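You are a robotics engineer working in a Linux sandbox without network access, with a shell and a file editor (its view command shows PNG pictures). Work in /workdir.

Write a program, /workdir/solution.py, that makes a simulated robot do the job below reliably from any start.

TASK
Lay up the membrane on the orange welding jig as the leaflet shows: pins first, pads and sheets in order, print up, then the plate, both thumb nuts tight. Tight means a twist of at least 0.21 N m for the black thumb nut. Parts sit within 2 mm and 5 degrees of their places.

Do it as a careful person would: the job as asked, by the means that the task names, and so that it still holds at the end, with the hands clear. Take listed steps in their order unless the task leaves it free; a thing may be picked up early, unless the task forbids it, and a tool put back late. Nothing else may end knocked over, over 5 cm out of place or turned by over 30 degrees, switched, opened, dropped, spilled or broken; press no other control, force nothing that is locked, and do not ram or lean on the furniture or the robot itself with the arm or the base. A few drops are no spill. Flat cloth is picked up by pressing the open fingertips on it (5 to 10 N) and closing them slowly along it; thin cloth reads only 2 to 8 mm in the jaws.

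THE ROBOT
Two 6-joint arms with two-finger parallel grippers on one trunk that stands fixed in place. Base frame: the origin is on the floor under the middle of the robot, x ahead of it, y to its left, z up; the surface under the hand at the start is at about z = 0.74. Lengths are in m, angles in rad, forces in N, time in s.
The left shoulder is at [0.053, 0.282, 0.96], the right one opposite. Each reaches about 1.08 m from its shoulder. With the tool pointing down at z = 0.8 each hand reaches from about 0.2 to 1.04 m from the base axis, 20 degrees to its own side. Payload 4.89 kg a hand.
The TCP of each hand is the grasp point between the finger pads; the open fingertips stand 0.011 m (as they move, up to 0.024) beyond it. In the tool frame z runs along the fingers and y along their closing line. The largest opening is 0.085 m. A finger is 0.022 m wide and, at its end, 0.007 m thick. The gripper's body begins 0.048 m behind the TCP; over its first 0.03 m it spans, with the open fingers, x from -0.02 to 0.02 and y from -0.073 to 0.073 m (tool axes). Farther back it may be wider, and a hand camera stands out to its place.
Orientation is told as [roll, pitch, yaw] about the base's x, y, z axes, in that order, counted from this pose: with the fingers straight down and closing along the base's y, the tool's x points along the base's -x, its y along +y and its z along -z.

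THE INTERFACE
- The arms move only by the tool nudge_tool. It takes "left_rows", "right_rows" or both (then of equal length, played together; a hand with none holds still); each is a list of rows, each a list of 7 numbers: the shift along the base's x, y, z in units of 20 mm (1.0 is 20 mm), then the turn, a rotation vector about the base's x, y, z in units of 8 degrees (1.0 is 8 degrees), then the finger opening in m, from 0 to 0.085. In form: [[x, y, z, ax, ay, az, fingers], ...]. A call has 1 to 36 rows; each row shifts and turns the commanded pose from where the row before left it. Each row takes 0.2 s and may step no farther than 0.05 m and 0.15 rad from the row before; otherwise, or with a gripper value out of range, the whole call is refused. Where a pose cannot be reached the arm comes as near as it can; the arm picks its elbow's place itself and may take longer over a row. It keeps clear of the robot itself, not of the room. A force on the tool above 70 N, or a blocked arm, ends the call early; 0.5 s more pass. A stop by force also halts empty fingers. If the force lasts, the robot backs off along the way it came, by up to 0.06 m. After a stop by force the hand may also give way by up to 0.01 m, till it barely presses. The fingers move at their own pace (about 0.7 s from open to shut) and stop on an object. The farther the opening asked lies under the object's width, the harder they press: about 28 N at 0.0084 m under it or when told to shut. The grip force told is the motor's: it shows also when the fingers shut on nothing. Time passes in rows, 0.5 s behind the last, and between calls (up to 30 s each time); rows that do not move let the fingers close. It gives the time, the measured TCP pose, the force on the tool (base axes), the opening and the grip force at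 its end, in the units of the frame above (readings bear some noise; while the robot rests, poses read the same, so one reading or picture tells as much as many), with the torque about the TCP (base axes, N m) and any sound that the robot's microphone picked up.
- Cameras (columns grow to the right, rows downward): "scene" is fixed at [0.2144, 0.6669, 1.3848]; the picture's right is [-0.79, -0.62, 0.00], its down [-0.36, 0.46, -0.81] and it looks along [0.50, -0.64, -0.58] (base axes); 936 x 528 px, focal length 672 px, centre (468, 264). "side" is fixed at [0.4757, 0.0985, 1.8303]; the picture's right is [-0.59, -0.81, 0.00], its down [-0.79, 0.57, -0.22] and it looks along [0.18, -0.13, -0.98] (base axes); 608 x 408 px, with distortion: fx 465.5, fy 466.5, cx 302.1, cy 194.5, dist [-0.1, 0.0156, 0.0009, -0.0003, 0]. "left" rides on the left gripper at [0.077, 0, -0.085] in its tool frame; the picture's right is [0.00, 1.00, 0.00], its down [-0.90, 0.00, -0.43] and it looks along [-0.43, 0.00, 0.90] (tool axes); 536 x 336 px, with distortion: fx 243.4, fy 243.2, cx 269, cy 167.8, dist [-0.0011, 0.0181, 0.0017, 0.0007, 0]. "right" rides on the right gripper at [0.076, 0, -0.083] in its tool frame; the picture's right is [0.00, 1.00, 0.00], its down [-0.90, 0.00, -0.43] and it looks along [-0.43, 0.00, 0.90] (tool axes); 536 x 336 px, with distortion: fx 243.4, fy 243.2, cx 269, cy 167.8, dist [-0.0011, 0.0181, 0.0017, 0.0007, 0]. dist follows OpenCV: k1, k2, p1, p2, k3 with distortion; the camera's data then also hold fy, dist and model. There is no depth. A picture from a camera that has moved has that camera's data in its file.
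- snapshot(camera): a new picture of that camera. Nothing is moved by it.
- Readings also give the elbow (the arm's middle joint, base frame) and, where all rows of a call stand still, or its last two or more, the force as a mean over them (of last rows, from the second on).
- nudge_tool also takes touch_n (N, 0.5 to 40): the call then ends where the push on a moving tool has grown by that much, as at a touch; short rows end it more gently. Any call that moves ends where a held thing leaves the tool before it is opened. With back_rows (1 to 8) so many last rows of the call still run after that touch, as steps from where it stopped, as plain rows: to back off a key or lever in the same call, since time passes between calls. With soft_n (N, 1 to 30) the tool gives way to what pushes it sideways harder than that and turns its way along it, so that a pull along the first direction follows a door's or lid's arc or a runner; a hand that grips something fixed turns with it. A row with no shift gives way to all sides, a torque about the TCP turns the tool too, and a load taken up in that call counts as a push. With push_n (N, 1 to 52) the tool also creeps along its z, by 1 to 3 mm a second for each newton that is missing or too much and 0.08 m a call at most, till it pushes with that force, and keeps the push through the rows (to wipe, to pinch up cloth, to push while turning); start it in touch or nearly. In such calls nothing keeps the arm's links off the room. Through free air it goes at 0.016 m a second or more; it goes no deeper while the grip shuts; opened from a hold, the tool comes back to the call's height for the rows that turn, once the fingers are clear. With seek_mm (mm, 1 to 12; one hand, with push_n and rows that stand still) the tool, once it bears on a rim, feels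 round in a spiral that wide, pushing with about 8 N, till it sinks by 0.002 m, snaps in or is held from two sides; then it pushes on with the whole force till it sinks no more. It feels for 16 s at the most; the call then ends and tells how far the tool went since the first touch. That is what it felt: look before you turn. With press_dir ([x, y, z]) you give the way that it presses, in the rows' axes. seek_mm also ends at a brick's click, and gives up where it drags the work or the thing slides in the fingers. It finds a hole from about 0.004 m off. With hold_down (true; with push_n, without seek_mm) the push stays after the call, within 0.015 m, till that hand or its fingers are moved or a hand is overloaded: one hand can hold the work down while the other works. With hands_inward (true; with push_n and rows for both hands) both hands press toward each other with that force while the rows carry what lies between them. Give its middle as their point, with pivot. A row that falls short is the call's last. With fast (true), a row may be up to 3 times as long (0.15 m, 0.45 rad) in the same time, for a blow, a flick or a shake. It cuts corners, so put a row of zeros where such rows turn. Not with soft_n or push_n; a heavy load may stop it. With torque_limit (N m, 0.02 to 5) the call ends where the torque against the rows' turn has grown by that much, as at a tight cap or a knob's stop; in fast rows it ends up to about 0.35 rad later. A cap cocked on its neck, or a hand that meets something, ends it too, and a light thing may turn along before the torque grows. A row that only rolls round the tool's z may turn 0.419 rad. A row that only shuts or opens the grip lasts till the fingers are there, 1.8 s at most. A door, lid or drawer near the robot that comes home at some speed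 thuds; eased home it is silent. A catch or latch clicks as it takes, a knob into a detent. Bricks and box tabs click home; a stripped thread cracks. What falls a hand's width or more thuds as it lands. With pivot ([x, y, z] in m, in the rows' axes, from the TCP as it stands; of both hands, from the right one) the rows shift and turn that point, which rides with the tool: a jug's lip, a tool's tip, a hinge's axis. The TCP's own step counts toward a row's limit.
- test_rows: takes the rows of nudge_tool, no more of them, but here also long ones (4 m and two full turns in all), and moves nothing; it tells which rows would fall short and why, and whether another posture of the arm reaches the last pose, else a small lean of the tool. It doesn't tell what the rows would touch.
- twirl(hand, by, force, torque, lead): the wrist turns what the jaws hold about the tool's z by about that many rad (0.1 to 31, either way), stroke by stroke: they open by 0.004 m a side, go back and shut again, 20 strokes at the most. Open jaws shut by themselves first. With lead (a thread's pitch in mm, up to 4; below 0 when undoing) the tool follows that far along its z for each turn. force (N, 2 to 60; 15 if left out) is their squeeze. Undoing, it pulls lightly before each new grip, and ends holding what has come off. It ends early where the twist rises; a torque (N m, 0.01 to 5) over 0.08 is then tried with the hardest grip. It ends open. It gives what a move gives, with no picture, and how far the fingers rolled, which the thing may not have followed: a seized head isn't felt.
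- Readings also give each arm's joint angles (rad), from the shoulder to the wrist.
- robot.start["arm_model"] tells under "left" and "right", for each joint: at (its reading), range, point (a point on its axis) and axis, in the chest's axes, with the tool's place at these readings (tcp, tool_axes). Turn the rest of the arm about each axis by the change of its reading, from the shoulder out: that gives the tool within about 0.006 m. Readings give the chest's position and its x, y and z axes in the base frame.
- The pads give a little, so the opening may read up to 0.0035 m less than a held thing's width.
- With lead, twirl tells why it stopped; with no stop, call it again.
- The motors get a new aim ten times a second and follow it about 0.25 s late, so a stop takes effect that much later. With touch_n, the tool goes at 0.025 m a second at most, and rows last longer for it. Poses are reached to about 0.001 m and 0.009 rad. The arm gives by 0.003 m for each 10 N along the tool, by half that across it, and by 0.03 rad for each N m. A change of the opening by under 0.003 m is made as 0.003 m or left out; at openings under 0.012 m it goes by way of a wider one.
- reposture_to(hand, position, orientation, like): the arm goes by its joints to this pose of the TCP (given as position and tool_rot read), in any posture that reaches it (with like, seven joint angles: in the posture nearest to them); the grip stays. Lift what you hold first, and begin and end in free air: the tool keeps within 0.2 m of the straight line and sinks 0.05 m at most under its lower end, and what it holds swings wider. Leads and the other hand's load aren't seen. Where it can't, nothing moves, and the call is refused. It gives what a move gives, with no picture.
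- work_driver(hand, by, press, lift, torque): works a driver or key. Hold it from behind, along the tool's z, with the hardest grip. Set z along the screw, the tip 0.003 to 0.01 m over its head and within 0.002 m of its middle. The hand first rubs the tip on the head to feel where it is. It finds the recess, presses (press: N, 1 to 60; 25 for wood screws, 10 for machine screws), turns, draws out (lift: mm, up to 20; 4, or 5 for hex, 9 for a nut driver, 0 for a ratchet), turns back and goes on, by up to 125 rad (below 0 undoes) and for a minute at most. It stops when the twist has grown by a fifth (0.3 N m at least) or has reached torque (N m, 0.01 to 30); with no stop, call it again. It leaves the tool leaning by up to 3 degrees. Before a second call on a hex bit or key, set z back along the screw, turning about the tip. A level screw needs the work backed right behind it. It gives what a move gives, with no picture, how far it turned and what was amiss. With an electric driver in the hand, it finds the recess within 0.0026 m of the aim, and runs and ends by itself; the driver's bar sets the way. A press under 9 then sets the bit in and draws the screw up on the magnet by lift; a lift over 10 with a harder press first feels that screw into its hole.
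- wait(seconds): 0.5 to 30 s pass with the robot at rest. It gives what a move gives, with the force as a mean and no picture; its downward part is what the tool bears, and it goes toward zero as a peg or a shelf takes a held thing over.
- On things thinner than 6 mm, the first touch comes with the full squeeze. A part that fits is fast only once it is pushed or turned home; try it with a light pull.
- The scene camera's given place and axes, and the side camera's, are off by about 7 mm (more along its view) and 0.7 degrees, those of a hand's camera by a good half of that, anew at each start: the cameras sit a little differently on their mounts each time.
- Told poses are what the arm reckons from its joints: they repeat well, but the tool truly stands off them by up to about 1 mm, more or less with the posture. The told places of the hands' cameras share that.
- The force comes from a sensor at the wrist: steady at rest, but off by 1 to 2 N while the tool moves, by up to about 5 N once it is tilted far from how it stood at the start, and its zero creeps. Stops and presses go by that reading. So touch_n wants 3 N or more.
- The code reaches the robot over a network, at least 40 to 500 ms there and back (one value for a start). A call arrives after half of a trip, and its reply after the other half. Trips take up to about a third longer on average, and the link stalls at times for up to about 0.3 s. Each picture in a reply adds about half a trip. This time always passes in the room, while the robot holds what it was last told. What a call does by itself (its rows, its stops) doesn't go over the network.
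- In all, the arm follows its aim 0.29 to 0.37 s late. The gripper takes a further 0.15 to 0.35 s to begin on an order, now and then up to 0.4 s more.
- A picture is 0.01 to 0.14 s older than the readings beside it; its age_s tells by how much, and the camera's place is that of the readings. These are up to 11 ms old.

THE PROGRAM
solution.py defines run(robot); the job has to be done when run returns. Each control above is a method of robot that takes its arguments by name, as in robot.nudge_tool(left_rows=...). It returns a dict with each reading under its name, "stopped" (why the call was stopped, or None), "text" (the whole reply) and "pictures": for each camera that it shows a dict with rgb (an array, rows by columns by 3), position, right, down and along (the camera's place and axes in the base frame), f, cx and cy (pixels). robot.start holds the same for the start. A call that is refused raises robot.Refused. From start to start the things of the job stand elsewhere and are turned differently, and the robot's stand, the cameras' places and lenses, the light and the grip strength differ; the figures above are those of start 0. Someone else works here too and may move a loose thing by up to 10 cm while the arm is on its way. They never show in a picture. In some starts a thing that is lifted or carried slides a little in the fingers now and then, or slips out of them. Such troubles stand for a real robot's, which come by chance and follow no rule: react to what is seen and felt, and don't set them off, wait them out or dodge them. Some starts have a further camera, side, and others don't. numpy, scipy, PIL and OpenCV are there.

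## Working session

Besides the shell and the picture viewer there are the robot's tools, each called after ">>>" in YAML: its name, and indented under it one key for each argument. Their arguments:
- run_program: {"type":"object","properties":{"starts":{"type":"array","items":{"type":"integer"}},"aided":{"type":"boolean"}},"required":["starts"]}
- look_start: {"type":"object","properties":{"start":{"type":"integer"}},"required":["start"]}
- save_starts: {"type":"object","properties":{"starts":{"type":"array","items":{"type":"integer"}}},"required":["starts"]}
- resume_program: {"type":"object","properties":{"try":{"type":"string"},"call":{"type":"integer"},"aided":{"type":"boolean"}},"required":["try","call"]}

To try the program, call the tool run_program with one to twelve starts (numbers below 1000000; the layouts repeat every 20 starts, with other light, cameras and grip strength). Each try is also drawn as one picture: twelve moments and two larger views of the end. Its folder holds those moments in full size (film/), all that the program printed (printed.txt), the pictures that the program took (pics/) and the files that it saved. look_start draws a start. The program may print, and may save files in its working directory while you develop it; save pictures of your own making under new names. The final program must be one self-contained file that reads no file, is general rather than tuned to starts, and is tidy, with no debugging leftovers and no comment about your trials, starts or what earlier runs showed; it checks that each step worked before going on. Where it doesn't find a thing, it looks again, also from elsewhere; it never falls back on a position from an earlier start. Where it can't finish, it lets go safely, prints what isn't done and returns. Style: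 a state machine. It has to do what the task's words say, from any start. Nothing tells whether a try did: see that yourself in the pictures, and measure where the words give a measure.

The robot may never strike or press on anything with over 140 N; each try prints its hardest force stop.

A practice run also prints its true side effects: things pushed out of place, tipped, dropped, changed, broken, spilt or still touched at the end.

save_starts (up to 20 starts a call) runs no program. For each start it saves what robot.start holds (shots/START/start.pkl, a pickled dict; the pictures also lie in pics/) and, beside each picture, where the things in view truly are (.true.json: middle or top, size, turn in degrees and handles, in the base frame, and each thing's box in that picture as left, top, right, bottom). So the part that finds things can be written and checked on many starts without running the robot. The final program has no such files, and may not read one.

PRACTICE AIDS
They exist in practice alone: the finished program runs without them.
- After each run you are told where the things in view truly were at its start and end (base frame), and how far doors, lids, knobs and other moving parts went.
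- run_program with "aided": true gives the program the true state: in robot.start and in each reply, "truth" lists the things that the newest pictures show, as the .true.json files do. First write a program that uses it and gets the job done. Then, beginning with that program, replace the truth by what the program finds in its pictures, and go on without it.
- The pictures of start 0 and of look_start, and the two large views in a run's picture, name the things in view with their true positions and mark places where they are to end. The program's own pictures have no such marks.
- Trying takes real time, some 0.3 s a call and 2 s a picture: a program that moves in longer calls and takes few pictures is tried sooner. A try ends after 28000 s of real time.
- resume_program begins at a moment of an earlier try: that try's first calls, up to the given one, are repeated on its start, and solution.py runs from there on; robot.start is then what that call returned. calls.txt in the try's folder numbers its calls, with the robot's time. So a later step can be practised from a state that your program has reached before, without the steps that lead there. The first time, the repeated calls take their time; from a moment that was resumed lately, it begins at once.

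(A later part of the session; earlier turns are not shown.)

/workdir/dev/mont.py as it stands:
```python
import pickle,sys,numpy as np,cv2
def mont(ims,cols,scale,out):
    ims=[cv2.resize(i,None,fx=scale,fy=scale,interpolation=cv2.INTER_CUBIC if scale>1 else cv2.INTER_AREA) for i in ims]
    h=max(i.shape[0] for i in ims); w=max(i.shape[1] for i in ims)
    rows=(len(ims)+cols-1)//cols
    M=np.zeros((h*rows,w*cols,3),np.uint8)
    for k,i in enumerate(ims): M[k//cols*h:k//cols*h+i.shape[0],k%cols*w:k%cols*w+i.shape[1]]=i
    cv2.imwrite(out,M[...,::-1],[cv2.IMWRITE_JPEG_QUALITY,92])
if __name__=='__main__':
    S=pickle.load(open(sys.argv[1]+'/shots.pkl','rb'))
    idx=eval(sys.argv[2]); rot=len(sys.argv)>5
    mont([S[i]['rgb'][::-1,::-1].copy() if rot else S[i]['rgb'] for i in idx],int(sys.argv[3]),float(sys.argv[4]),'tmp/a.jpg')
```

```bash
cd /workdir; cat dev/src/h_job.py; cat dev/build.sh dev/debug.py
```

```text
# ---------------------------------------------------------------- the job

# Where a hand looks from, for the left hand: its place relative to the jig and its yaw or pitch.
CALIBRATION_LOOKS = (((0, 0, 0.135), 0.0), ((0, -0.07, 0.125), np.pi / 2), ((0, 0, 0.16), -0.8),
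                     ((0, 0.07, 0.125), -np.pi / 2), ((0, 0.10, 0.095), -np.pi / 2))
SURVEY_LOOKS = (((-0.15, 0.09, 0.20), 0.0), ((0.0, 0.09, 0.20), 0.0), ((0.14, 0.09, 0.19), 0.0),
                ((0.22, 0.30, 0.20), -0.3), ((0.14, 0.30, 0.19), 0.0), ((0.0, 0.30, 0.20), 0.0),
                ((-0.15, 0.30, 0.20), 0.0))
SURVEY_SHIFTS = ((0, 0, 0), (0.03, -0.07, -0.02), (-0.06, 0.05, -0.02))
THREAD_PITCH_MM, TIGHT_TORQUE = 1.25, 0.30
MOST_TRIES = 16             # in one step of the leaflet


class Job:
    """The state machine. Each state is a method that returns the next state, or None at the end."""

    def __init__(self, robot):
        self.link = Link(robot)
        self.arms = [Arm(self.link, 'left'), Arm(self.link, 'right')]
        self.bench = self.planner = self.plan = None
        self.step = 0               # how many steps of the leaflet are done
        self.tries = 0
        self.surveys = 0
        self.holding = False

    def run(self):
        state = self.find_jig
        while state:
            try:
                state = state()
            except Trouble as trouble:
                print(f'{state.__name__}: {trouble}')
                self.tries += 1
                state = {self.give_up: self.finish, self.finish: None}.get(state, self.recover)
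        if self.step < len(LEAFLET):
            print('Not done:', ', '.join(LEAFLET[self.step:]))

    # ------------------------------------------------------------ getting about

    def load(self, arm):
        """What the arm holds, as a Box in its tool's frame."""
        if self.holding and arm is self.plan.arm:
            return Box(self.plan.part.kind, self.plan.grip.inverse())
        return None

    def travel(self, arm, goal, opening=None):
        """Rise over the things on the bench, go round the leaflet if need be, and end at goal."""
        ends = [self.planner.aloft(pose, self.load(arm)) for pose in (arm.aim, goal)]
        tall = self.bench.of_kind('leaflet') + self.bench.of_kind('wall')

        def room(pose):
            return gaps(hand_solids(pose, WIDE_OPEN), pose.R, tall).min() if tall else 1.0

        wanted = min(0.02, *(room(pose) - 0.002 for pose in ends))
        for back in (0.0, 0.08, 0.16, 0.24):
            way = [ends[0], *(pose.shifted((-back, 0, 0)) for pose in ends), ends[1]]
            if all(room(pose) > wanted for pose in arm.path(way, 0.02)):
                break
        else:
            raise Trouble('there is no way past the leaflet')
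        if opening is not None and ends[0].p[2] > arm.aim.p[2] + 0.002:
            arm.go(ends[0])
        arm.go(*way, goal, opening=opening, step=0.025 if self.holding else 0.045)

    def park(self, arm):
        goal = Pose((0.46, 0.44 * arm.side + self.bench.jig.p[1] / 2, self.bench.height + 0.24), tool_axes(0))
        if np.linalg.norm(arm.pose.p - goal.p) > 0.02:
            self.travel(arm, goal)

    def use(self, arm):
        """Make room for this arm."""
        for other in self.arms:
            if other is not arm:
                self.park(other)

    def look_from(self, arm, pose, at=None):
        self.travel(arm, arm.leaning_out(pose, pose.p if at is None else at), WIDE_OPEN)
        return arm.look()

    # ------------------------------------------------------------ states: getting to know the bench

    def find_jig(self):
        views = []
        for x, y, z, pitch in ((0.56, 0.22, 0.28, 0.0), (0.60, 0.18, 0.34, -0.3), (0.50, 0.30, 0.34, -0.15)):
            for arm in self.arms:
                arm.go(Pose((x, y * arm.side, BENCH + z), tool_axes(0, (0, pitch))), opening=WIDE_OPEN)
                views.append(arm.look())
            jig = find_jig(views, ((0.65, 0), (0.4, 0.5)), BENCH)
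            if jig:
                self.bench = Bench(jig)
                self.planner = Planner(self.bench, self.arms)
                return self.calibrate
        raise Trouble('the jig is not in sight')

    def calibrate(self):
        """Each arm feels the height of the jig's bed, and fits the jig and its camera's mounting."""
        rough = self.bench.jig
        for arm in self.arms:
            self.use(arm)
            arm.mounting = np.zeros(6)
            views = [self.look_from(arm, Pose(rough.p + np.multiply(place, (1, arm.side, 1)), tool_axes(yaw * arm.side)))
                     for place, yaw in CALIBRATION_LOOKS]
            touch = Pose(rough((0, 0, BED_SIZE[2] + fingertip(0.015))), tool_axes(-np.pi / 2 * arm.side))
            self.travel(arm, touch.shifted(0.045 * UP), 0.015)
            arm.go(touch.shifted(0.015 * UP))
            higher = arm.lower(touch.p[2] - 0.015, 3.5) - 0.015
            fit = fit_jig(views, rough.shifted(higher * UP))
            if abs(higher) > 0.013 or fit.share < 0.7:
                raise Trouble(f'the {arm.name} arm cannot make out the jig')
            arm.jig, arm.mounting = fit.pose, fit.mounting
        left, right = (arm.jig for arm in self.arms)
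        self.bench = Bench(Pose((left.p + right.p) / 2, left.R))
        self.planner = Planner(self.bench, self.arms)
        return self.survey

    def survey(self):
        """Both hands look over the whole bench, each time from other places."""
        origin = self.bench.jig.p
        shift = SURVEY_SHIFTS[self.surveys % len(SURVEY_SHIFTS)]
        self.surveys += 1
        views = []
        for arm in sorted(self.arms, key=lambda arm: abs(arm.pose.p[1] - origin[1])):
            self.use(arm)
            views += [self.look_from(arm, Pose(origin + np.add(place, shift) * (1, arm.side, 1), tool_axes(0, (0, pitch))))
                      for place, pitch in SURVEY_LOOKS]
        self.bench.survey(views)
        return self.choose

    # ------------------------------------------------------------ states: one step of the leaflet

    def choose(self):
        """Take the handiest of the parts that the next step calls for."""
        if self.step == len(LEAFLET):
            return self.finish
        self.tries += 1
        if self.tries > MOST_TRIES:
            return self.give_up
        kind = LEAFLET[self.step]
        parts = self.bench.of_kind(kind)
        plans = [plan for plan in map(self.planner.plan, parts) if plan]
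        if not plans:
            self.plan = None
            raise Trouble(f'no {kind} is within reach' if parts else f'no {kind} is in sight')
        self.plan = min(plans, key=lambda plan: plan.cost)
        return self.inspect

    def inspect(self):
        """Look at the part and its neighbours from close by, and plan the grip on what is seen."""
        arm, part = self.plan.arm, self.plan.part
        self.use(arm)
        tool = self.plan.start * self.plan.grip
        over = tool.shifted(-0.075 * tool.R[:, 2])
        views = []
        for shift in ((-0.05, 0.03), (-0.01, -0.04), (0, 0)):
            pose = arm.leaning_out(over.nudged((*shift, 0, 0, 0, 0)), part.middle)
            pose = self.planner.aloft(pose)
            if not any(shift) or self.planner.cost(arm, pose, WIDE_OPEN, self.bench.boxes()) < np.inf:
                views.append(self.look_from(arm, pose, part.middle))
        area = (part.middle[:2], (0.13, 0.13))
        if part.kind in LAYERS:
            self.bench.refresh(views, (area[0], (0.25, 0.25)), part.kind)
        for kind in ('nut', 'pin'):
            if kind in LEAFLET[self.step:]:
                self.bench.refresh(views, area, kind)
        for seen in self.bench.of_kind(part.kind):
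            if seen is not part and np.linalg.norm(seen.middle - part.middle) < 0.012:
                self.plan = self.planner.plan(seen, [arm])
                return self.pick if self.plan else self.choose
        if part in self.bench.parts:
            self.bench.parts.remove(part)
        print(f'The {part.kind} is not where it seemed to be')
        return self.choose

    def pick(self):
        plan = self.plan
        arm, part, hold = plan.arm, plan.part, hold_of(plan.part)
        tool = plan.start * plan.grip
        above = tool.shifted((part.corners()[:, 2].max() + 0.006 - hand_solids(tool, part.size[0])[..., 2].min()) * UP)
        self.travel(arm, self.planner.aloft(above), plan.opening)
        arm.go(above)
        arm.settle(above)
        if arm.lower(tool.p[2], 5.0) > 0.0015:
            raise Trouble(f'the fingers met something on their way to the {part.kind}')
        arm.jaws(hold.squeeze)
        self.holding = True
        self.check_hold()
        arm.go(self.planner.aloft(arm.aim, self.load(arm)), step=0.012)
        self.check_hold()
        if not plan.final:
            return self.set_down
        return {'pin': self.insert_pin, 'nut': self.start_nut}.get(part.kind, self.lay_layer)

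    def grips_part(self):
        arm, part = self.plan.arm, self.plan.part
        return abs(arm.width - part.size[0]) < 0.004 and arm.reading('gripper_force') > 3

    def check_hold(self):
        if not self.grips_part():
            raise Trouble(f'the {self.plan.part.kind} is not in the jaws')

    def let_go(self, pose):
        """Open the jaws and rise; the part is then reckoned to be at this pose."""
        arm, part = self.plan.arm, self.plan.part
        arm.jaws(hold_of(part).openings[-1])
        self.holding = False
        part.pose = pose
        arm.go(self.planner.aloft(arm.aim), step=0.015)

    def set_down(self):
        """Put the part on the bench, where it can be taken with the fingers straight down."""
        plan = self.plan
        tool = plan.goal * plan.grip
        self.travel(plan.arm, self.planner.aloft(tool, self.load(plan.arm)))
        plan.arm.go(tool.shifted(0.015 * UP))
        plan.arm.lower(tool.p[2] - 0.002, 3.5)
        self.let_go(plan.goal)
        return self.choose

    def align(self, height):
        """Hold the part over its place with its underside at this height, going by what the camera sees."""
        plan = self.plan
        arm = plan.arm
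        goal = plan.goal.shifted((arm.jig.p[2] + height - plan.goal.p[2]) * UP)
        self.travel(arm, self.planner.aloft(goal * plan.grip, self.load(arm)))
        for _ in range(4):
            self.check_hold()
            plan.grip = self.grip_in_view()
            miss = goal.inverse() * arm.pose * plan.grip.inverse()
            if np.hypot(*miss.p[:2]) + abs(miss.yaw) * plan.part.size[1] / 2 < 0.0008 and miss.near(Pose(), 0.002, 0.025):
                return
            arm.go(goal * plan.grip)
            arm.settle(goal * plan.grip)

    def grip_in_view(self):
        """The tool's pose in the frame of the part that it holds."""
        plan = self.plan
        kind = plan.part.kind
        view = plan.arm.look(0.075)
        if kind == 'pin':
            self.seen = Fit(view.tool * plan.grip.inverse(), None, 0, 0)
            return plan.grip
        if kind == 'nut':
            fit = fit_nut([view], view.tool * plan.grip.inverse(), (0.0005, 0.002, 0.0003, 0, 0, 0))
        else:
            fit = fit_held_layer(view, kind, plan.grip)
        self.seen = fit
        return fit.pose.inverse() * view.tool if fit.share > 0.45 else plan.grip

    def lower_part(self, height, touch):
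        """Lower the part's underside to a height on the jig; returns how far above that it stopped."""
        arm = self.plan.arm
        underside = (arm.pose * self.plan.grip.inverse()).p[2]
        return arm.lower(arm.pose.p[2] + arm.jig.p[2] + height - underside, touch)

    def feel_in(self):
        """Feel round for the hole; returns how far the part sank."""
        arm = self.plan.arm
        before = arm.pose.p[2]
        arm.move(rest=3, push_n=10, seek_mm=4)
        return before - arm.pose.p[2]

    def insert_pin(self):
        self.align(BED_SIZE[2] + 0.004)
        short = self.lower_part(PIN_SEAT - 0.002, 6.0) - 0.002
        if short > 0.004:
            short -= self.feel_in()
        if short > 0.004:
            raise Trouble('the pin does not go into its bushing')
        self.let_go(self.plan.goal)
        return self.check_pin

    def check_pin(self):
        arm, goal = self.plan.arm, self.plan.goal
        over = Pose(goal.p + 0.09 * UP, arm.pose.R)
        views = [self.look_from(arm, over.nudged((x, 0, 0, 0, 0, 0)), goal.p) for x in (0, -0.05)]
        fit = self.seen = fit_pin(views, goal, (0.0005, 0.0005, 0.003, 0, 0, 0))
        if fit.share < 0.4 or np.linalg.norm(fit.pose.p - goal.p) > 0.003:
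            raise Trouble('the pin is not seen in its bushing')
        return self.next_step

    def lay_layer(self):
        """Lower the layer over the studs until the fingertips are just above the stack, and let it drop."""
        plan = self.plan
        arm, seat = plan.arm, plan.goal.p[2] - plan.arm.jig.p[2]
        for _ in range(4):
            self.align(STUD_SIZE[2] + 0.005)
            tips = plan.grip((0, 0, fingertip(plan.part.size[0])))[2]
            self.lower_part(seat + max(0.0015 - tips, -0.001), 6.0)
            self.check_hold()
            plan.grip = self.grip_in_view()
            seen = arm.jig.inverse() * arm.pose * plan.grip.inverse()
            if seen([(*stud, 0) for stud in STUDS])[:, 2].max() < STUD_SIZE[2] - 0.006:
                self.let_go(plan.goal)
                return self.check_layer
        raise Trouble(f'the {plan.part.kind} does not go over the studs')

    def check_layer(self):
        """See that the layer is uppermost, and feel that it lies flat; press it down where it does not."""
        arm, part, goal = self.plan.arm, self.plan.part, self.plan.goal
        axes = tool_axes(split_axes(arm.aim.R)[0])
        top = goal.shifted(part.size[2] * UP)
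        if part.kind != 'pad':
            view = self.look_from(arm, Pose(goal.p + 0.09 * UP, axes).nudged((0.035, 0, 0, 0, 0, 0)), goal.p)
            if not shows_on_top(view, part.kind, LEAFLET[self.step - 1], top):
                raise Trouble(f'the {part.kind} is not seen on the stack')
        for y in (0, -0.055, 0.055, 0, 0.055, -0.055, 0):
            touch = Pose(top((0, y, fingertip(0.015))), axes)
            self.travel(arm, touch.shifted(0.04 * UP), 0.015)
            higher = arm.lower(touch.p[2] - 0.004, 8.0 if y else 4.0) - 0.004
            if abs(higher) < 0.0013 and not y:
                arm.go(self.planner.aloft(arm.aim))
                return self.next_step
            if not -0.002 < higher < 0.012:
                break
        raise Trouble(f'the {part.kind} does not lie flat on the stack')

    def start_nut(self):
        self.align(STUD_SIZE[2] + 0.004)
        short = self.lower_part(STUD_SIZE[2] - 0.009, 4.0)
        if short > 0.007:
            short -= self.feel_in()
        if short > 0.007:
            raise Trouble('the nut does not go onto its stud')
        return self.tighten

    def tighten(self):
        arm = self.plan.arm
        self.holding = False
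        for _ in range(6):
            reply = arm.call('twirl', hand=arm.name, by=31, lead=THREAD_PITCH_MM, torque=TIGHT_TORQUE)
            if 'rose to the torque' in reply['text']:
                break
        else:
            raise Trouble('the nut does not get tight')
        self.let_go(self.plan.goal)
        return self.check_nut

    def check_nut(self):
        arm, goal = self.plan.arm, self.plan.goal
        over = Pose(goal.p + 0.08 * UP, (goal * self.plan.grip).R)
        views = [self.look_from(arm, over.nudged((x, 0, 0, 0, 0, 0)), goal.p) for x in (0, -0.05)]
        fit = self.seen = fit_nut(views, goal, (0.0005, 0.0005, 0.003, 0, 0, 0))
        if fit.share < 0.4 or np.linalg.norm(fit.pose.p - goal.p) > 0.002:
            raise Trouble('the nut is not seen down on the plate')
        return self.next_step

    def next_step(self):
        self.plan.part.placed = True
        print(f'Step {self.step + 1} is done: {self.plan.part.kind}')
        self.step += 1
        self.tries = 0
        return self.choose

    # ------------------------------------------------------------ states: trouble and the end

    def recover(self):
        """Free the hand, and find out anew where things are."""
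        if self.tries > MOST_TRIES:
            return self.give_up
        if not all(arm.jig for arm in self.arms):
            return self.calibrate if self.bench else self.find_jig
        plan, holding = self.plan, self.holding
        if holding and self.grips_part():
            plan.goal = plan.start
            return self.set_down
        if holding:
            self.let_go(plan.part.pose)
        return self.survey

    def give_up(self):
        if self.holding:
            self.set_down()
        return self.finish

    def finish(self):
        if self.bench:
            for arm in self.arms:
                self.park(arm)
        return None


def run(robot):
    Job(robot).run()
#!/bin/bash
# dev/build.sh [final]  -> solution.py
cd /workdir
cat dev/src/[a-h]_*.py > solution.py
if [ "$1" != final ]; then
python3 - >> solution.py <<'P'
import re
s=open('/workdir/dev/src/h_job.py').read()
skip={'__init__','run','load','travel','park','use','look_from','grips_part','check_hold','let_go','align','lower_part','feel_in'}
skip|=set(open('/workdir/dev/skip.txt').read().split())
print('\n_STATES=',[n for n in re.findall(r'^    def (\w+)\(self',s,re.M) if n not in skip])
P
cat dev/debug.py >> solution.py
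[ -n "$2" ] && cat $2 >> solution.py
fi
python3 -m pyflakes solution.py 2>/dev/null || python3 -m py_compile solution.py


# ======== dev only
import pickle, time as _time
_LOG=open('log.txt','w'); _SH=[]; _ST={'state':'','truth':[]}
np.set_printoptions(precision=4,suppress=True,linewidth=200)
def _log(*a): print(*a,file=_LOG); _LOG.flush()
_call=Link.call
def _dcall(self,control,**k):
    r=_call(self,control,**k)
    if r.get('truth'): _ST['truth']=r['truth']
    if control!='snapshot':
        h='left' if 'left_rows' in k or k.get('hand')=='left' else 'right'
        extra=[l for l in r['text'].split('\n') if not l.startswith(('left_','right_','chest','time_s','truth')) and 'joints allow' not in l]
        opts={a:b for a,b in k.items() if not a.endswith('rows')}
        if opts or extra or _VERBOSE: _log(f"   {r['time_s']:.0f} {h[0]} {control} n={len(k.get(h+'_rows',[]))} {opts} p={r[h+'_position']} rot={r[h+'_tool_rot']} F={r[h+'_wrist_force']} T={r[h+'_wrist_torque']} w={r[h+'_gripper_width']} {r[h+'_gripper_force']} {' | '.join(extra)[:330]}")
    else: _ST['pic']=r['pictures'][k['camera']]
    return r
Link.call=_dcall
_VERBOSE=True
_look=Arm.look
def _dlook(self,*a):
    v=_look(self,*a); p=dict(_ST['pic']); p['rgb']=cv2.imencode('.png',p['rgb'])[1]
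    _SH.append(dict(pic=p,tag=_ST['state'],hand=self.name,tool=(v.tool.p,v.tool.R),w=v.opening,truth=self.link.reply.get('truth') or [],t=self.link.reply['time_s'],mount=self.mounting.copy(),step=_ST['job'].step))
    _log(f"   look #{len(_SH)-1}")
    return v
Arm.look=_dlook
def _near(kind,p):
    T=[t for t in _ST['truth'] if kind in t['name'] and (kind=='pin')==('register' in t['name'])]
    if not T: return ''
    t=min(T,key=lambda t:np.linalg.norm(p-t['centre'])); return f"truth {t['centre']} yaw {t['yaw']} tilt {t['tilt']} err {((p-t['centre'])*1000).round(1)}"
def _desc(p):
    t=p.start*p.grip; g=p.goal*p.grip
    return f"{p.part.kind} {p.part.middle} {'lying '+str(p.part.pose.R[:,2].round(2)) if p.part.lying else ''} {p.arm.name} c{p.cost:.1f} o{p.opening} ang{np.degrees(split_axes(t.R)).round()} -> {'seat' if p.final else 'spot'} {p.goal.p} ang{np.degrees(split_axes(g.R)).round()} {_near(p.part.kind,p.part.middle)}"
def _wrap(name):
    f=getattr(Job,name)
    def g(self,*a):
        if name not in ('grip_in_view',): _ST['state']=name; _log(f"== {self.link.reply['time_s']:.0f} step {self.step} {name}")
        else: before=self.plan.grip
        _ST['job']=self; self.seen=None
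        try: r=f(self,*a)
        except Trouble as e:
            _log('!! TROUBLE',e); raise
        finally:
            s=self.seen
            if s is not None and name.startswith('check'):
                d=self.plan.goal.inverse()*s.pose; _log(f"   seen share {s.share:.2f} n {s.count} d {(d.p*1000).round(1)} rot {np.degrees(turn_vector(d.R)).round(2)} {_near(self.plan.part.kind,Box(self.plan.part.kind,s.pose).middle)}")
        if name=='grip_in_view':
            d=before*self.plan.arm.pose.inverse()*s.pose
            _log(f"   inhand share {s.share:.2f} n {s.count} d {(d.p*1000).round(1)} rot {np.degrees(turn_vector(d.R)).round(2)} {_near(self.plan.part.kind,Box(self.plan.part.kind,s.pose).middle)}")
        if name in('choose','inspect') and self.plan and self.step<12: _log('   plan',_desc(self.plan))
        if name=='calibrate': _log('   cal',[(a.jig.p,round(np.degrees(a.jig.yaw),2),(a.mounting*1000).round(1)) for a in self.arms])
        if name=='survey': _log('   parts',[(p.kind,*p.middle.round(3).tolist()) for p in self.bench.parts if not p.placed])
        return r
    g.__name__=name; setattr(Job,name,g)
for _n in _STATES: _wrap(_n)
_print=print
def print(*a,**k):
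    if k or not str(a[0]).startswith('Step'): _print(*a,**k)
def run(robot):
    job=Job(robot)
    try: job.run()
    finally:
        pickle.dump(dict(shots=_SH,jigs={a.name:(a.jig.p,a.jig.R) for a in job.arms if a.jig}),open('data.pkl','wb'))
        _print('steps',job.step,'t',round(job.link.reply['time_s']),'cpu',round(_time.process_time()))
```

```bash
cd /workdir; cat dev/data.py; cat tmp/lg tmp/py; cat dev/x2.py; ls runs; ls runs/013_start53 runs/013_start53/film; head -c 3000 truth_all.txt
```

```text
import sys,glob,pickle,importlib,numpy as np,cv2,subprocess
sys.path.insert(0,'/workdir/dev'); sys.path.insert(0,'/workdir/tmp')
subprocess.run('cat /workdir/dev/src/[a-h]_*.py > /workdir/tmp/sol.py',shell=True)
from sol import *
import sol
from mont import mont
np.set_printoptions(precision=4,suppress=True,linewidth=160)
def mkview(s,mount=None):
    p=dict(s['pic']); p['rgb']=cv2.imdecode(p['rgb'],1)
    v=View(p,Pose(*s['tool']),s['w'],np.zeros(6) if mount is None else mount); v.tag=s['tag']; v.hand=s['hand']; return v
def load(start):
    d=pickle.load(open(glob.glob(f'/workdir/runs/0*_start{start}/data.pkl')[0],'rb'))
    V=[mkview(s) for s in d['shots']]
    T={}
    for s in d['shots']:
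        for t in s['truth']:
            if not any(k[0]==t['name'] and np.hypot(k[1]-t['centre'][0],k[2]-t['centre'][1])<0.004 for k in T): T[(t['name'],*t['centre'])]=t
    return d['J'],V,list(T.values())
STARTS=[20,21,22,23,24,25,26,27,28,29,30,31,32,34,36,50]
def show(v):
    im=np.clip(v.rgb,0,255).astype(np.uint8).copy()
    cs,_=cv2.findContours((v.clear<0.5).astype(np.uint8),cv2.RETR_LIST,cv2.CHAIN_APPROX_SIMPLE)
    cv2.drawContours(im,cs,-1,(255,0,255),1); return im
import os
def jig_outline(eye):
    o=[sharp_edges(rectangle(0,0,0.012,0.11,0.29),eye,0.012),hole(rectangle(-0.040,0,0.012,0.0164,0.121))]
    o+=[hole(ring(x,y,0.0125,0.0037,10)) for x,y in SCREWS]
    return np.vstack(o)
def loadc(start):
    J,V,T=load(start); fn=f'/workdir/tmp/cal_{start}.pkl'
    if not os.path.exists(fn):
        C={}
        for h in ('left','right'):
            W=[v for v in V if v.hand==h and v.tag=='cal']; P=Pose(J)
            S=[(v,v.rgb[...,1]-v.rgb[...,0],jig_outline(P.inverse()(v.camera.p))) for v in W]
            f=fit_outline(S,P,(.01,.01,0,0,0,.05),(.004,)*3+(.01,)*3,reaches=(12,8,4,2,2))
            C[h]=(f.mounting,f.pose.p,f.pose.R)
        pickle.dump(C,open(fn,'wb'))
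    C=pickle.load(open(fn,'rb'))
    for v in V: v.remount(C[v.hand][0]); v.jig=Pose(*C[v.hand][1:])
    return J,V,T
def ortho(v,pose,x,y,res):
    X,Y=np.meshgrid(np.arange(x[1],x[0],-res),np.arange(y[1],y[0],-res),indexing='ij')
    px=v.project(pose(np.stack([X,Y,0*X],-1)))
    return v.sample(v.rgb,px),v.sample(v.clear,px)

def loadrun(run):
    d=pickle.load(open(glob.glob(f'/workdir/runs/{run}*/data.pkl')[0],'rb'))
    V=[]
    for s in d['shots']:
        v=mkview(s,s['mount']); v.truth=s['truth']; v.t=s['t']; v.step=s['step']; v.jig=Pose(*d['jigs'][s['hand']]) if s['hand'] in d['jigs'] else None; V.append(v)
    return V
def big(v,k=2,crop=None):
    im=np.clip(v.rgb,0,255).astype(np.uint8)
    im=cv2.resize(im,None,fx=k,fy=k,interpolation=cv2.INTER_CUBIC)
    return im
def draw(im,v,pts,k=2,c=(255,0,255)):
    for u in v.project(pts): cv2.circle(im,tuple(np.round(((u+0.5)*k-0.5)*16).astype(int)),12,c,-1,cv2.LINE_AA,4)
    return im
#!/bin/bash
# tmp/lg RUN PATTERN BEFORE AFTER [n-th]
f=$(ls -d /workdir/runs/$1*|head -1)/log.txt
n=$(grep -n -- "$2" $f | sed -n "${5:-1}p" | cut -d: -f1)
sed -n "$((n-$3>0?n-$3:1)),$((n+$4))p" $f | sed 's/nudge_tool //; s/, /,/g; s/the commanded pose is now the measured one//' | cut -c1-${W:-250}
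#!/bin/bash
PYTHONPATH=$PYTHONPATH:/workdir/dev:/workdir/tmp exec python3 "$@"

def run(robot):
    global _VERBOSE; _VERBOSE=False
    link=Link(robot); A={n:Arm(link,n) for n in ('left','right')}
    def truth(name,p=None,key=None):
        T=[t for t in _ST['truth'] if name in t['name']]
        return min(T,key=key or (lambda t:np.linalg.norm(np.array(t['centre'])-p)))
    _ST['truth']=robot.start['truth']
    def park(a): a.move(a.aim.shifted((0,0,max(0,0.9-a.aim.p[2]))),Pose((0.46,0.48*a.side,0.98),tool_axes(0)))
    for a in A.values(): park(a)
    link.call('snapshot',camera='scene')
    J=np.array(truth('blue',key=lambda t:0)['centre'])+(0.02,-0.295,0)
    jobs=[('green','green','right',0.047,truth('green',J)['centre']),('pad','pad','left',0.045,truth('pad',J+(0,.3,0))['centre']),('pin','register','left',0.004,truth('register',J+(.11,0,0))['centre'])]
    nut=truth('nut',key=lambda t:t['centre'][0]); jobs.append(('nut','nut','left' if nut['centre'][1]>0 else 'right',0.024,nut['centre']))
    events=0; lifts=0
    def cycle(kind,name,hand,ask,p,carry=True):
        nonlocal events,lifts
        a=A[hand]; t=truth(name,np.array(p)); S=SIZES[kind]
        if t['tilt']>2 or (kind in LAYERS and t['centre'][2]<0.765): return None
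        part=Box(kind,Pose.flat(*np.array(t['centre'])-(0,0,S[2]/2),np.radians(wrap(t['yaw']+90,180)) if kind in LAYERS else np.pi/2)); h=hold_of(part)
        g=pinch(S[0],h.contact,h.tips).shifted((0,0.022 if kind in LAYERS else 0,0)); tool=part.pose*g
        if kind=='pin' and abs(t['centre'][2]-0.758)<0.002: tool=tool.shifted((0,0,0.001))
        a.move(tool.shifted((0,0,0.10)),opening=h.openings[0]); a.move(tool.shifted((0,0,0.02))); a.lower(tool.p[2],5); a.jaws(ask)
        lifts+=1; t0=link.reply['time_s']; f0=a.reading('gripper_force'); last=(np.zeros(3),0)
        if not carry: _log(kind,'ask',ask,'w',a.width,f0); a.jaws(h.openings[0]); a.move(tool.shifted((0,0,0.1))); return
        up=tool.shifted((0,0,0.10)); d=np.array([-0.05,-0.2*a.side*(1 if kind in LAYERS else -0.5),0])
        way=[tool.shifted((0,0,0.03)),tool.shifted((0,0,0.065)),up,up.shifted(d/2),up.shifted(d),up.shifted(d/2),up,tool.shifted((0,0,0.04))]
        for k,w in enumerate(way):
            st=a.move(w,step=0.012 if k<3 else 0.025,rest=0)
            e=(a.pose*g.inverse())((0,0,S[2]/2)); t=truth(name,e); dev=(t['centre']-e)*1000
            if st or np.linalg.norm(dev-last[0])>2.2 or abs(t['tilt']-last[1])>1:
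                events+=1; _log(f"lift {lifts} {kind} F{f0} k{k} dt {link.reply['time_s']-t0:.1f} dev {dev.round(0)} tilt {t['tilt']} yaw {t['yaw']} at {t['centre']} w {a.width} {st}")
            last=(dev,t['tilt'])
            if st or a.width<ask+0.0008:
                a.jaws(h.openings[0]); a.move(up); t=truth(name,e); _log('   landed',t['centre'],t['tilt'],t['yaw'],'from',p); return t['centre']
        a.lower(tool.p[2]+0.0005,4); a.jaws(h.openings[0]); a.move(up)
        return truth(name,np.array(p))['centre']
    where={j[0]:j[4] for j in jobs}
    for n in range(3):
        for kind,name,hand,ask,_ in jobs:
            park(A['left' if hand=='right' else 'right'])
            for m in range(2):
                if where[kind] is not None: where[kind]=cycle(kind,name,hand,ask,where[kind])
    park(A['right'])
    cycle('yellow','yellow','left',0.038,J,False); cycle('blue','blue','left',0.046,J,False); park(A['left'])
    _print('lifts',lifts,'events',events)
002_start11
003_start1
004_start1
005_start1
006_start5
007_start1
008_start1
009_start25
009_start28
009_start30
009_start36
010_start20
010_start21
010_start22
010_start23
010_start24
010_start26
010_start27
010_start29
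010_start31
010_start32
010_start34
010_start50
011_start41
011_start47
011_start52
012_start41
013_start41
013_start47
013_start51
013_start52
013_start53
013_start54
013_start55
013_start57
014_start52
014_start53
014_start61
014_start67
014_start71
014_start72
014_start73
014_start74
runs/013_start53:
calls.txt
data.pkl
film
film.png
log.txt
pics
printed.txt
solution.py

runs/013_start53/film:
00_0s.png
01_24s.png
02_62s.png
03_87s.png
04_128s.png
05_163s.png
06_231s.png
07_297s.png
08_374s.png
09_465s.png
10_640s.png
11_736s.png
--- 0 [0.6825, 0.2542, 1.0454] [0.6082, -0.2145, 1.0182] [0.0002, -0.0001, 0.96] [1.0, -0.0002, 0.0] ['scene', 'right', 'left', 'side']
{'name': 'black thumb nut', 'centre': [0.595, 0.034, 0.749], 'size': [0.03, 0.03, 0.017], 'yaw': -117.0, 'tilt': 0, 'foot_top_z': [0.74, 0.757]}
{'name': 'black thumb nut', 'centre': [0.809, 0.148, 0.749], 'size': [0.03, 0.03, 0.017], 'yaw': 126.0, 'tilt': 0, 'foot_top_z': [0.74, 0.757]}
{'name': 'blue face sheet', 'centre': [0.7, 0.312, 0.768], 'size': [0.25, 0.05, 0.001], 'yaw': -89.0, 'tilt': 0, 'foot_top_z': [0.768, 0.769]}
{'name': 'green circuit sheet', 'centre': [0.864, -0.278, 0.768], 'size': [0.25, 0.05, 0.001], 'yaw': -91.0, 'tilt': 0, 'foot_top_z': [0.768, 0.769]}
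{'name': 'keycap', 'centre': [0.715, 0.574, 0.751], 'size': [0.018, 0.018, 0.015], 'yaw': -91.0, 'tilt': 0, 'foot_top_z': [0.744, 0.759]}
{'name': 'keycap', 'centre': [0.717, 0.52, 0.751], 'size': [0.018, 0.018, 0.015], 'yaw': -85.0, 'tilt': 0, 'foot_top_z': [0.744, 0.759]}
{'name': 'keycap', 'centre': [0.764, 0.522, 0.751], 'size': [0.018, 0.018, 0.015], 'yaw': -91.0, 'tilt': 0, 'foot_top_z': [0.744, 0.759]}
{'name': 'keycap', 'centre': [0.815, 0.523, 0.751], 'size': [0.018, 0.018, 0.015], 'yaw': -88.0, 'tilt': 0, 'foot_top_z': [0.744, 0.759]}
{'name': 'pressure plate', 'centre': [0.91, 0.017, 0.744], 'size': [0.25, 0.05, 0.008], 'yaw': -91.0, 'tilt': 0, 'foot_top_z': [0.74, 0.748]}
{'name': 'register pin', 'centre': [0.804, -0.079, 0.754], 'size': [0.01, 0.01, 0.029], 'yaw': 32.0, 'tilt': 0, 'foot_top_z': [0.74, 0.769]}
{'name': 'register pin', 'centre': [0.852, 0.022, 0.754], 'size': [0.01, 0.01, 0.029], 'yaw': 87.0, 'tilt': 0, 'foot_top_z': [0.74, 0.769]}
{'name': 'register pin', 'centre': [0.862, 0.147, 0.754], 'size': [0.01, 0.01, 0.029], 'yaw': -52.0, 'tilt': 0, 'foot_top_z': [0.74, 0.769]}
{'name': 'silicone pad', 'centre': [0.782, -0.28, 0.769], 'size': [0.25, 0.05, 0.003], 'yaw': -91.0, 'tilt': 0, 'foot_top_z': [0.768, 0.771]}
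{'name': 'silicone pad', 'centre': [0.782, 0.314, 0.769], 'size': [0.25, 0.05, 0.003], 'yaw': -89.0, 'tilt': 0, 'foot_top_z': [0.768, 0.771]}
{'name': 'white circuit sheet', 'centre': [0.7, -0.276, 0.768], 'size': [0.25, 0.05, 0.001], 'yaw': -91.0, 'tilt': 0, 'foot_top_z': [0.768, 0.769]}
{'name': 'yellow spacer sheet', 'centre': [0.864, 0.31, 0.768], 'size': [0.25, 0.05, 0.001], 'yaw': -89.0, 'tilt': 0, 'foot_top_z': [0.768, 0.769]}
--- 1 [0.621, 0.2787, 1.0294] [0.6165, -0.283, 1.0828] [-0.0, 0.0001, 0.9599] [1.0, -0.0002, 0.0] ['scene', 'right', 'left', 'side']
{'name': 'black thumb nut', 'centre': [0.399, -0.318, 0.749], 'size': [0.03, 0.03, 0.017], 'yaw': -126.0, 'tilt': 0, 'foot_top_z': [0.74, 0.757]}
{'name': 'black thumb nut', 'centre': [0.805, 0.235, 0.749], 'size': [0.03, 0.03, 0.017], 'yaw': 113.0, 'tilt': 0, 'foot_top_z': [0.74, 0.757]}
{'name': 'blue face sheet', 'centre': [0.55, 0.312, 0.768], 'size': [0.25, 0.05, 0.001], 'yaw': -89.0, 'tilt': 0, 'foot_top_z': [0.768, 0.769]}
{'name': 'green circ
```

View /workdir/start0/pics/000_scene.png

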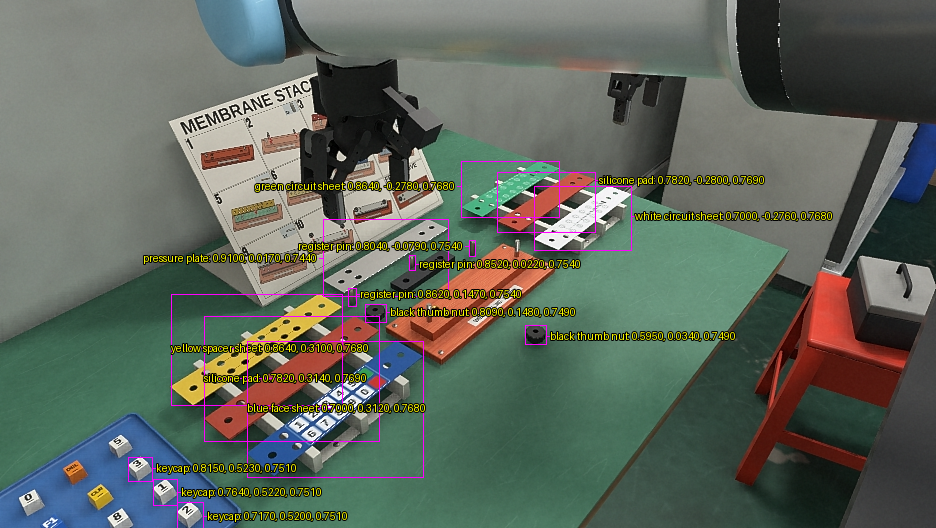

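View /workdir/runs/013_start52/film.png

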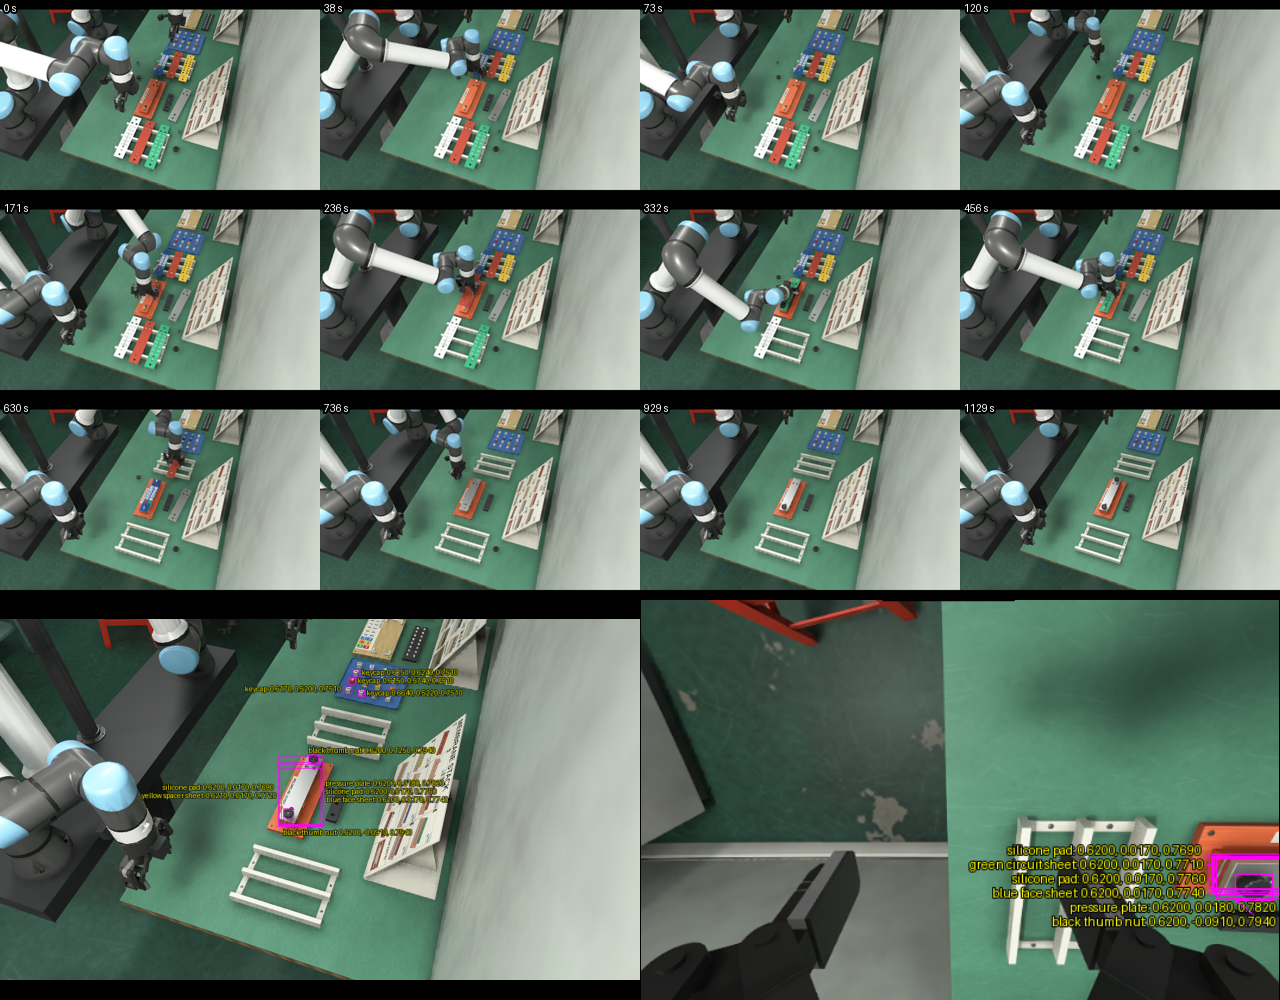

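```bash
cd /workdir; for s in 52 53 67 72 74; do echo "--- $s"; grep -v "^   [0-9]* [lr] \|look #" runs/014_start$s/log.txt | cut -c1-220; done
```

```text
--- 52
lift 2 green F17.0 k6 dt 11.5 dev [ -11.   34. -100.] tilt 0 yaw -89.0 at [0.75, -0.231, 0.768] w 0.0467 stopped in row 5 (right hand): the held thing left the tool; the commanded pose is now the measured one
   landed [0.75, -0.231, 0.768] 0 -89.0 from [0.764, -0.277, 0.768]
lift 9 green F1.6 k0 dt 1.3 dev [ -2.  -0. -27.] tilt 0 yaw -89.0 at [0.748, -0.232, 0.768] w 0.0471 None
   landed [0.748, -0.232, 0.768] 0 -89.0 from [0.75, -0.231, 0.768]
lift 10 green F2.7 k0 dt 1.2 dev [  0.   2. -26.] tilt 0 yaw -89.0 at [0.748, -0.231, 0.768] w 0.0467 stopped in row 2 (right hand): the held thing left the tool; the commanded pose is now the measured one
   landed [0.748, -0.231, 0.768] 0 -89.0 from [0.748, -0.232, 0.768]
lift 17 green F2.5 k0 dt 1.2 dev [  0.   1. -25.] tilt 0 yaw -89.0 at [0.748, -0.231, 0.768] w 0.0449 stopped in row 2 (right hand): the held thing left the tool; the commanded pose is now the measured one
   landed [0.748, -0.231, 0.768] 0 -89.0 from [0.748, -0.231, 0.768]
lift 18 green F2.8 k0 dt 1.3 dev [  1.   0. -26.] tilt 0 yaw -89.0 at [0.749, -0.231, 0.768] w 0.0467 None
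   landed [0.749, -0.231, 0.768] 0 -89.0 from [0.748, -0.231, 0.768]
lift 19 pad F18.2 k7 dt 13.5 dev [-0.  1. -5.] tilt 5 yaw -90.0 at [0.684, 0.315, 0.804] w 0.0499 None
lift 22 pin F25.4 k0 dt 1.5 dev [-0. -0. -1.] tilt 2 yaw -91.0 at [0.73, 0.018, 0.788] w 0.0099 None
yellow ask 0.038 w 0.0499 37.0
blue ask 0.046 w 0.0499 17.4
--- 53
lift 2 green F17.8 k6 dt 11.9 dev [ 0.  0. -3.] tilt 4 yaw -91.0 at [0.814, -0.177, 0.865] w 0.05 None
lift 17 green F18.2 k3 dt 6.1 dev [  11.  -38. -100.] tilt 0 yaw -92.0 at [0.803, -0.133, 0.768] w 0.0472 stopped in row 5 (right hand): the held thing left the tool; the commanded pose is now the measured one
   landed [0.803, -0.133, 0.768] 0 -92.0 from [0.813, -0.178, 0.768]
lift 18 green F2.0 k0 dt 1.2 dev [ -1.  -0. -28.] tilt 0 yaw -92.0 at [0.802, -0.133, 0.768] w 0.0472 None
   landed [0.802, -0.133, 0.768] 0 -92.0 from [0.803, -0.133, 0.768]
lift 21 pin F12.9 k4 dt 7.7 dev [  75.    3. -113.] tilt 93 yaw -89.0 at [0.805, 0.22, 0.746] w 0.004 stopped in row 3 (left hand): the held thing left the tool; the commanded pose is now the measured one
   landed [0.805, 0.221, 0.745] 90 -86.0 from [0.78, 0.117, 0.758]
yellow ask 0.038 w 0.05 25.8
blue ask 0.046 w 0.05 17.6
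--- 67
lift 5 pin F28.6 k0 dt 1.6 dev [  2.  18. -34.] tilt 90 yaw 174.0 at [0.782, 0.035, 0.756] w 0.0029 stopped in row 3 (left hand): the held thing left the tool; the commanded pose is now the measured one
   landed [0.782, 0.035, 0.756] 90 174.0 from [0.78, 0.017, 0.758]
lift 8 green F18.4 k4 dt 7.5 dev [-0. -1. -5.] tilt 5 yaw -91.0 at [0.764, -0.078, 0.863] w 0.0499 None
lift 10 pad F17.3 k0 dt 1.4 dev [ -1.   1. -30.] tilt 0 yaw -89.0 at [0.731, 0.315, 0.769] w 0.0444 stopped in row 3 (left hand): the held thing left the tool; the commanded pose is now the measured one
   landed [0.731, 0.315, 0.769] 0 -89.0 from [0.732, 0.314, 0.769]
lift 11 pad F19.5 k7 dt 12.4 dev [ 0. -0. -2.] tilt 2 yaw -89.0 at [0.731, 0.315, 0.807] w 0.0499 None
lift 14 green F18.1 k4 dt 7.4 dev [-0. -0. -2.] tilt 2 yaw -92.0 at [0.764, -0.078, 0.866] w 0.0499 None
lift 17 pad F16.3 k1 dt 2.7 dev [ 0. -1. -2.] tilt 2 yaw -89.0 at [0.732, 0.316, 0.832] w 0.0499 None
yellow ask 0.038 w 0.0499 40.6
blue ask 0.046 w 0.0499 18.2
--- 72
lift 2 green F20.3 k1 dt 3.7 dev [-0. -0. -3.] tilt 4 yaw -91.0 at [0.764, -0.277, 0.83] w 0.05 None
lift 3 pad F20.6 k3 dt 6.5 dev [ 0.  1. -7.] tilt 7 yaw -89.0 at [0.657, 0.215, 0.862] w 0.05 None
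lift 8 nut F24.5 k6 dt 10.5 dev [117.  44. -97.] tilt 168 yaw 89.0 at [0.605, 0.191, 0.752] w 0.0234 stopped in row 3 (left hand): the held thing left the tool; the commanded pose is now the measured one
   landed [0.609, 0.202, 0.749] 180 145.0 from [0.488, 0.147, 0.749]
lift 11 pad F20.5 k7 dt 13.8 dev [ 1.  0. -4.] tilt 3 yaw -88.0 at [0.684, 0.315, 0.805] w 0.05 None
lift 17 pad F20.5 k5 dt 10.3 dev [ 1.  0. -4.] tilt 4 yaw -89.0 at [0.659, 0.216, 0.865] w 0.05 None
lift 20 pin F28.3 k0 dt 1.5 dev [-0. -0. -1.] tilt 2 yaw -106.0 at [0.729, 0.017, 0.789] w 0.0101 None
yellow ask 0.038 w 0.0497 41.6
blue ask 0.046 w 0.0497 19.9
--- 74
lift 12 pad F15.6 k5 dt 9.0 dev [-0.  0. -2.] tilt 3 yaw -89.0 at [0.707, 0.163, 0.867] w 0.0499 None
lift 14 nut F18.5 k2 dt 4.1 dev [ 14.  -1. -95.] tilt 65 yaw -88.0 at [0.924, -0.325, 0.755] w 0.0246 stopped in row 3 (right hand): the held thing left the tool; the commanded pose is now the measured one
   landed [0.901, -0.322, 0.752] 42 -81.0 from [0.91, -0.324, 0.749]
yellow ask 0.038 w 0.0499 32.3
blue ask 0.046 w 0.0495 17.5
```

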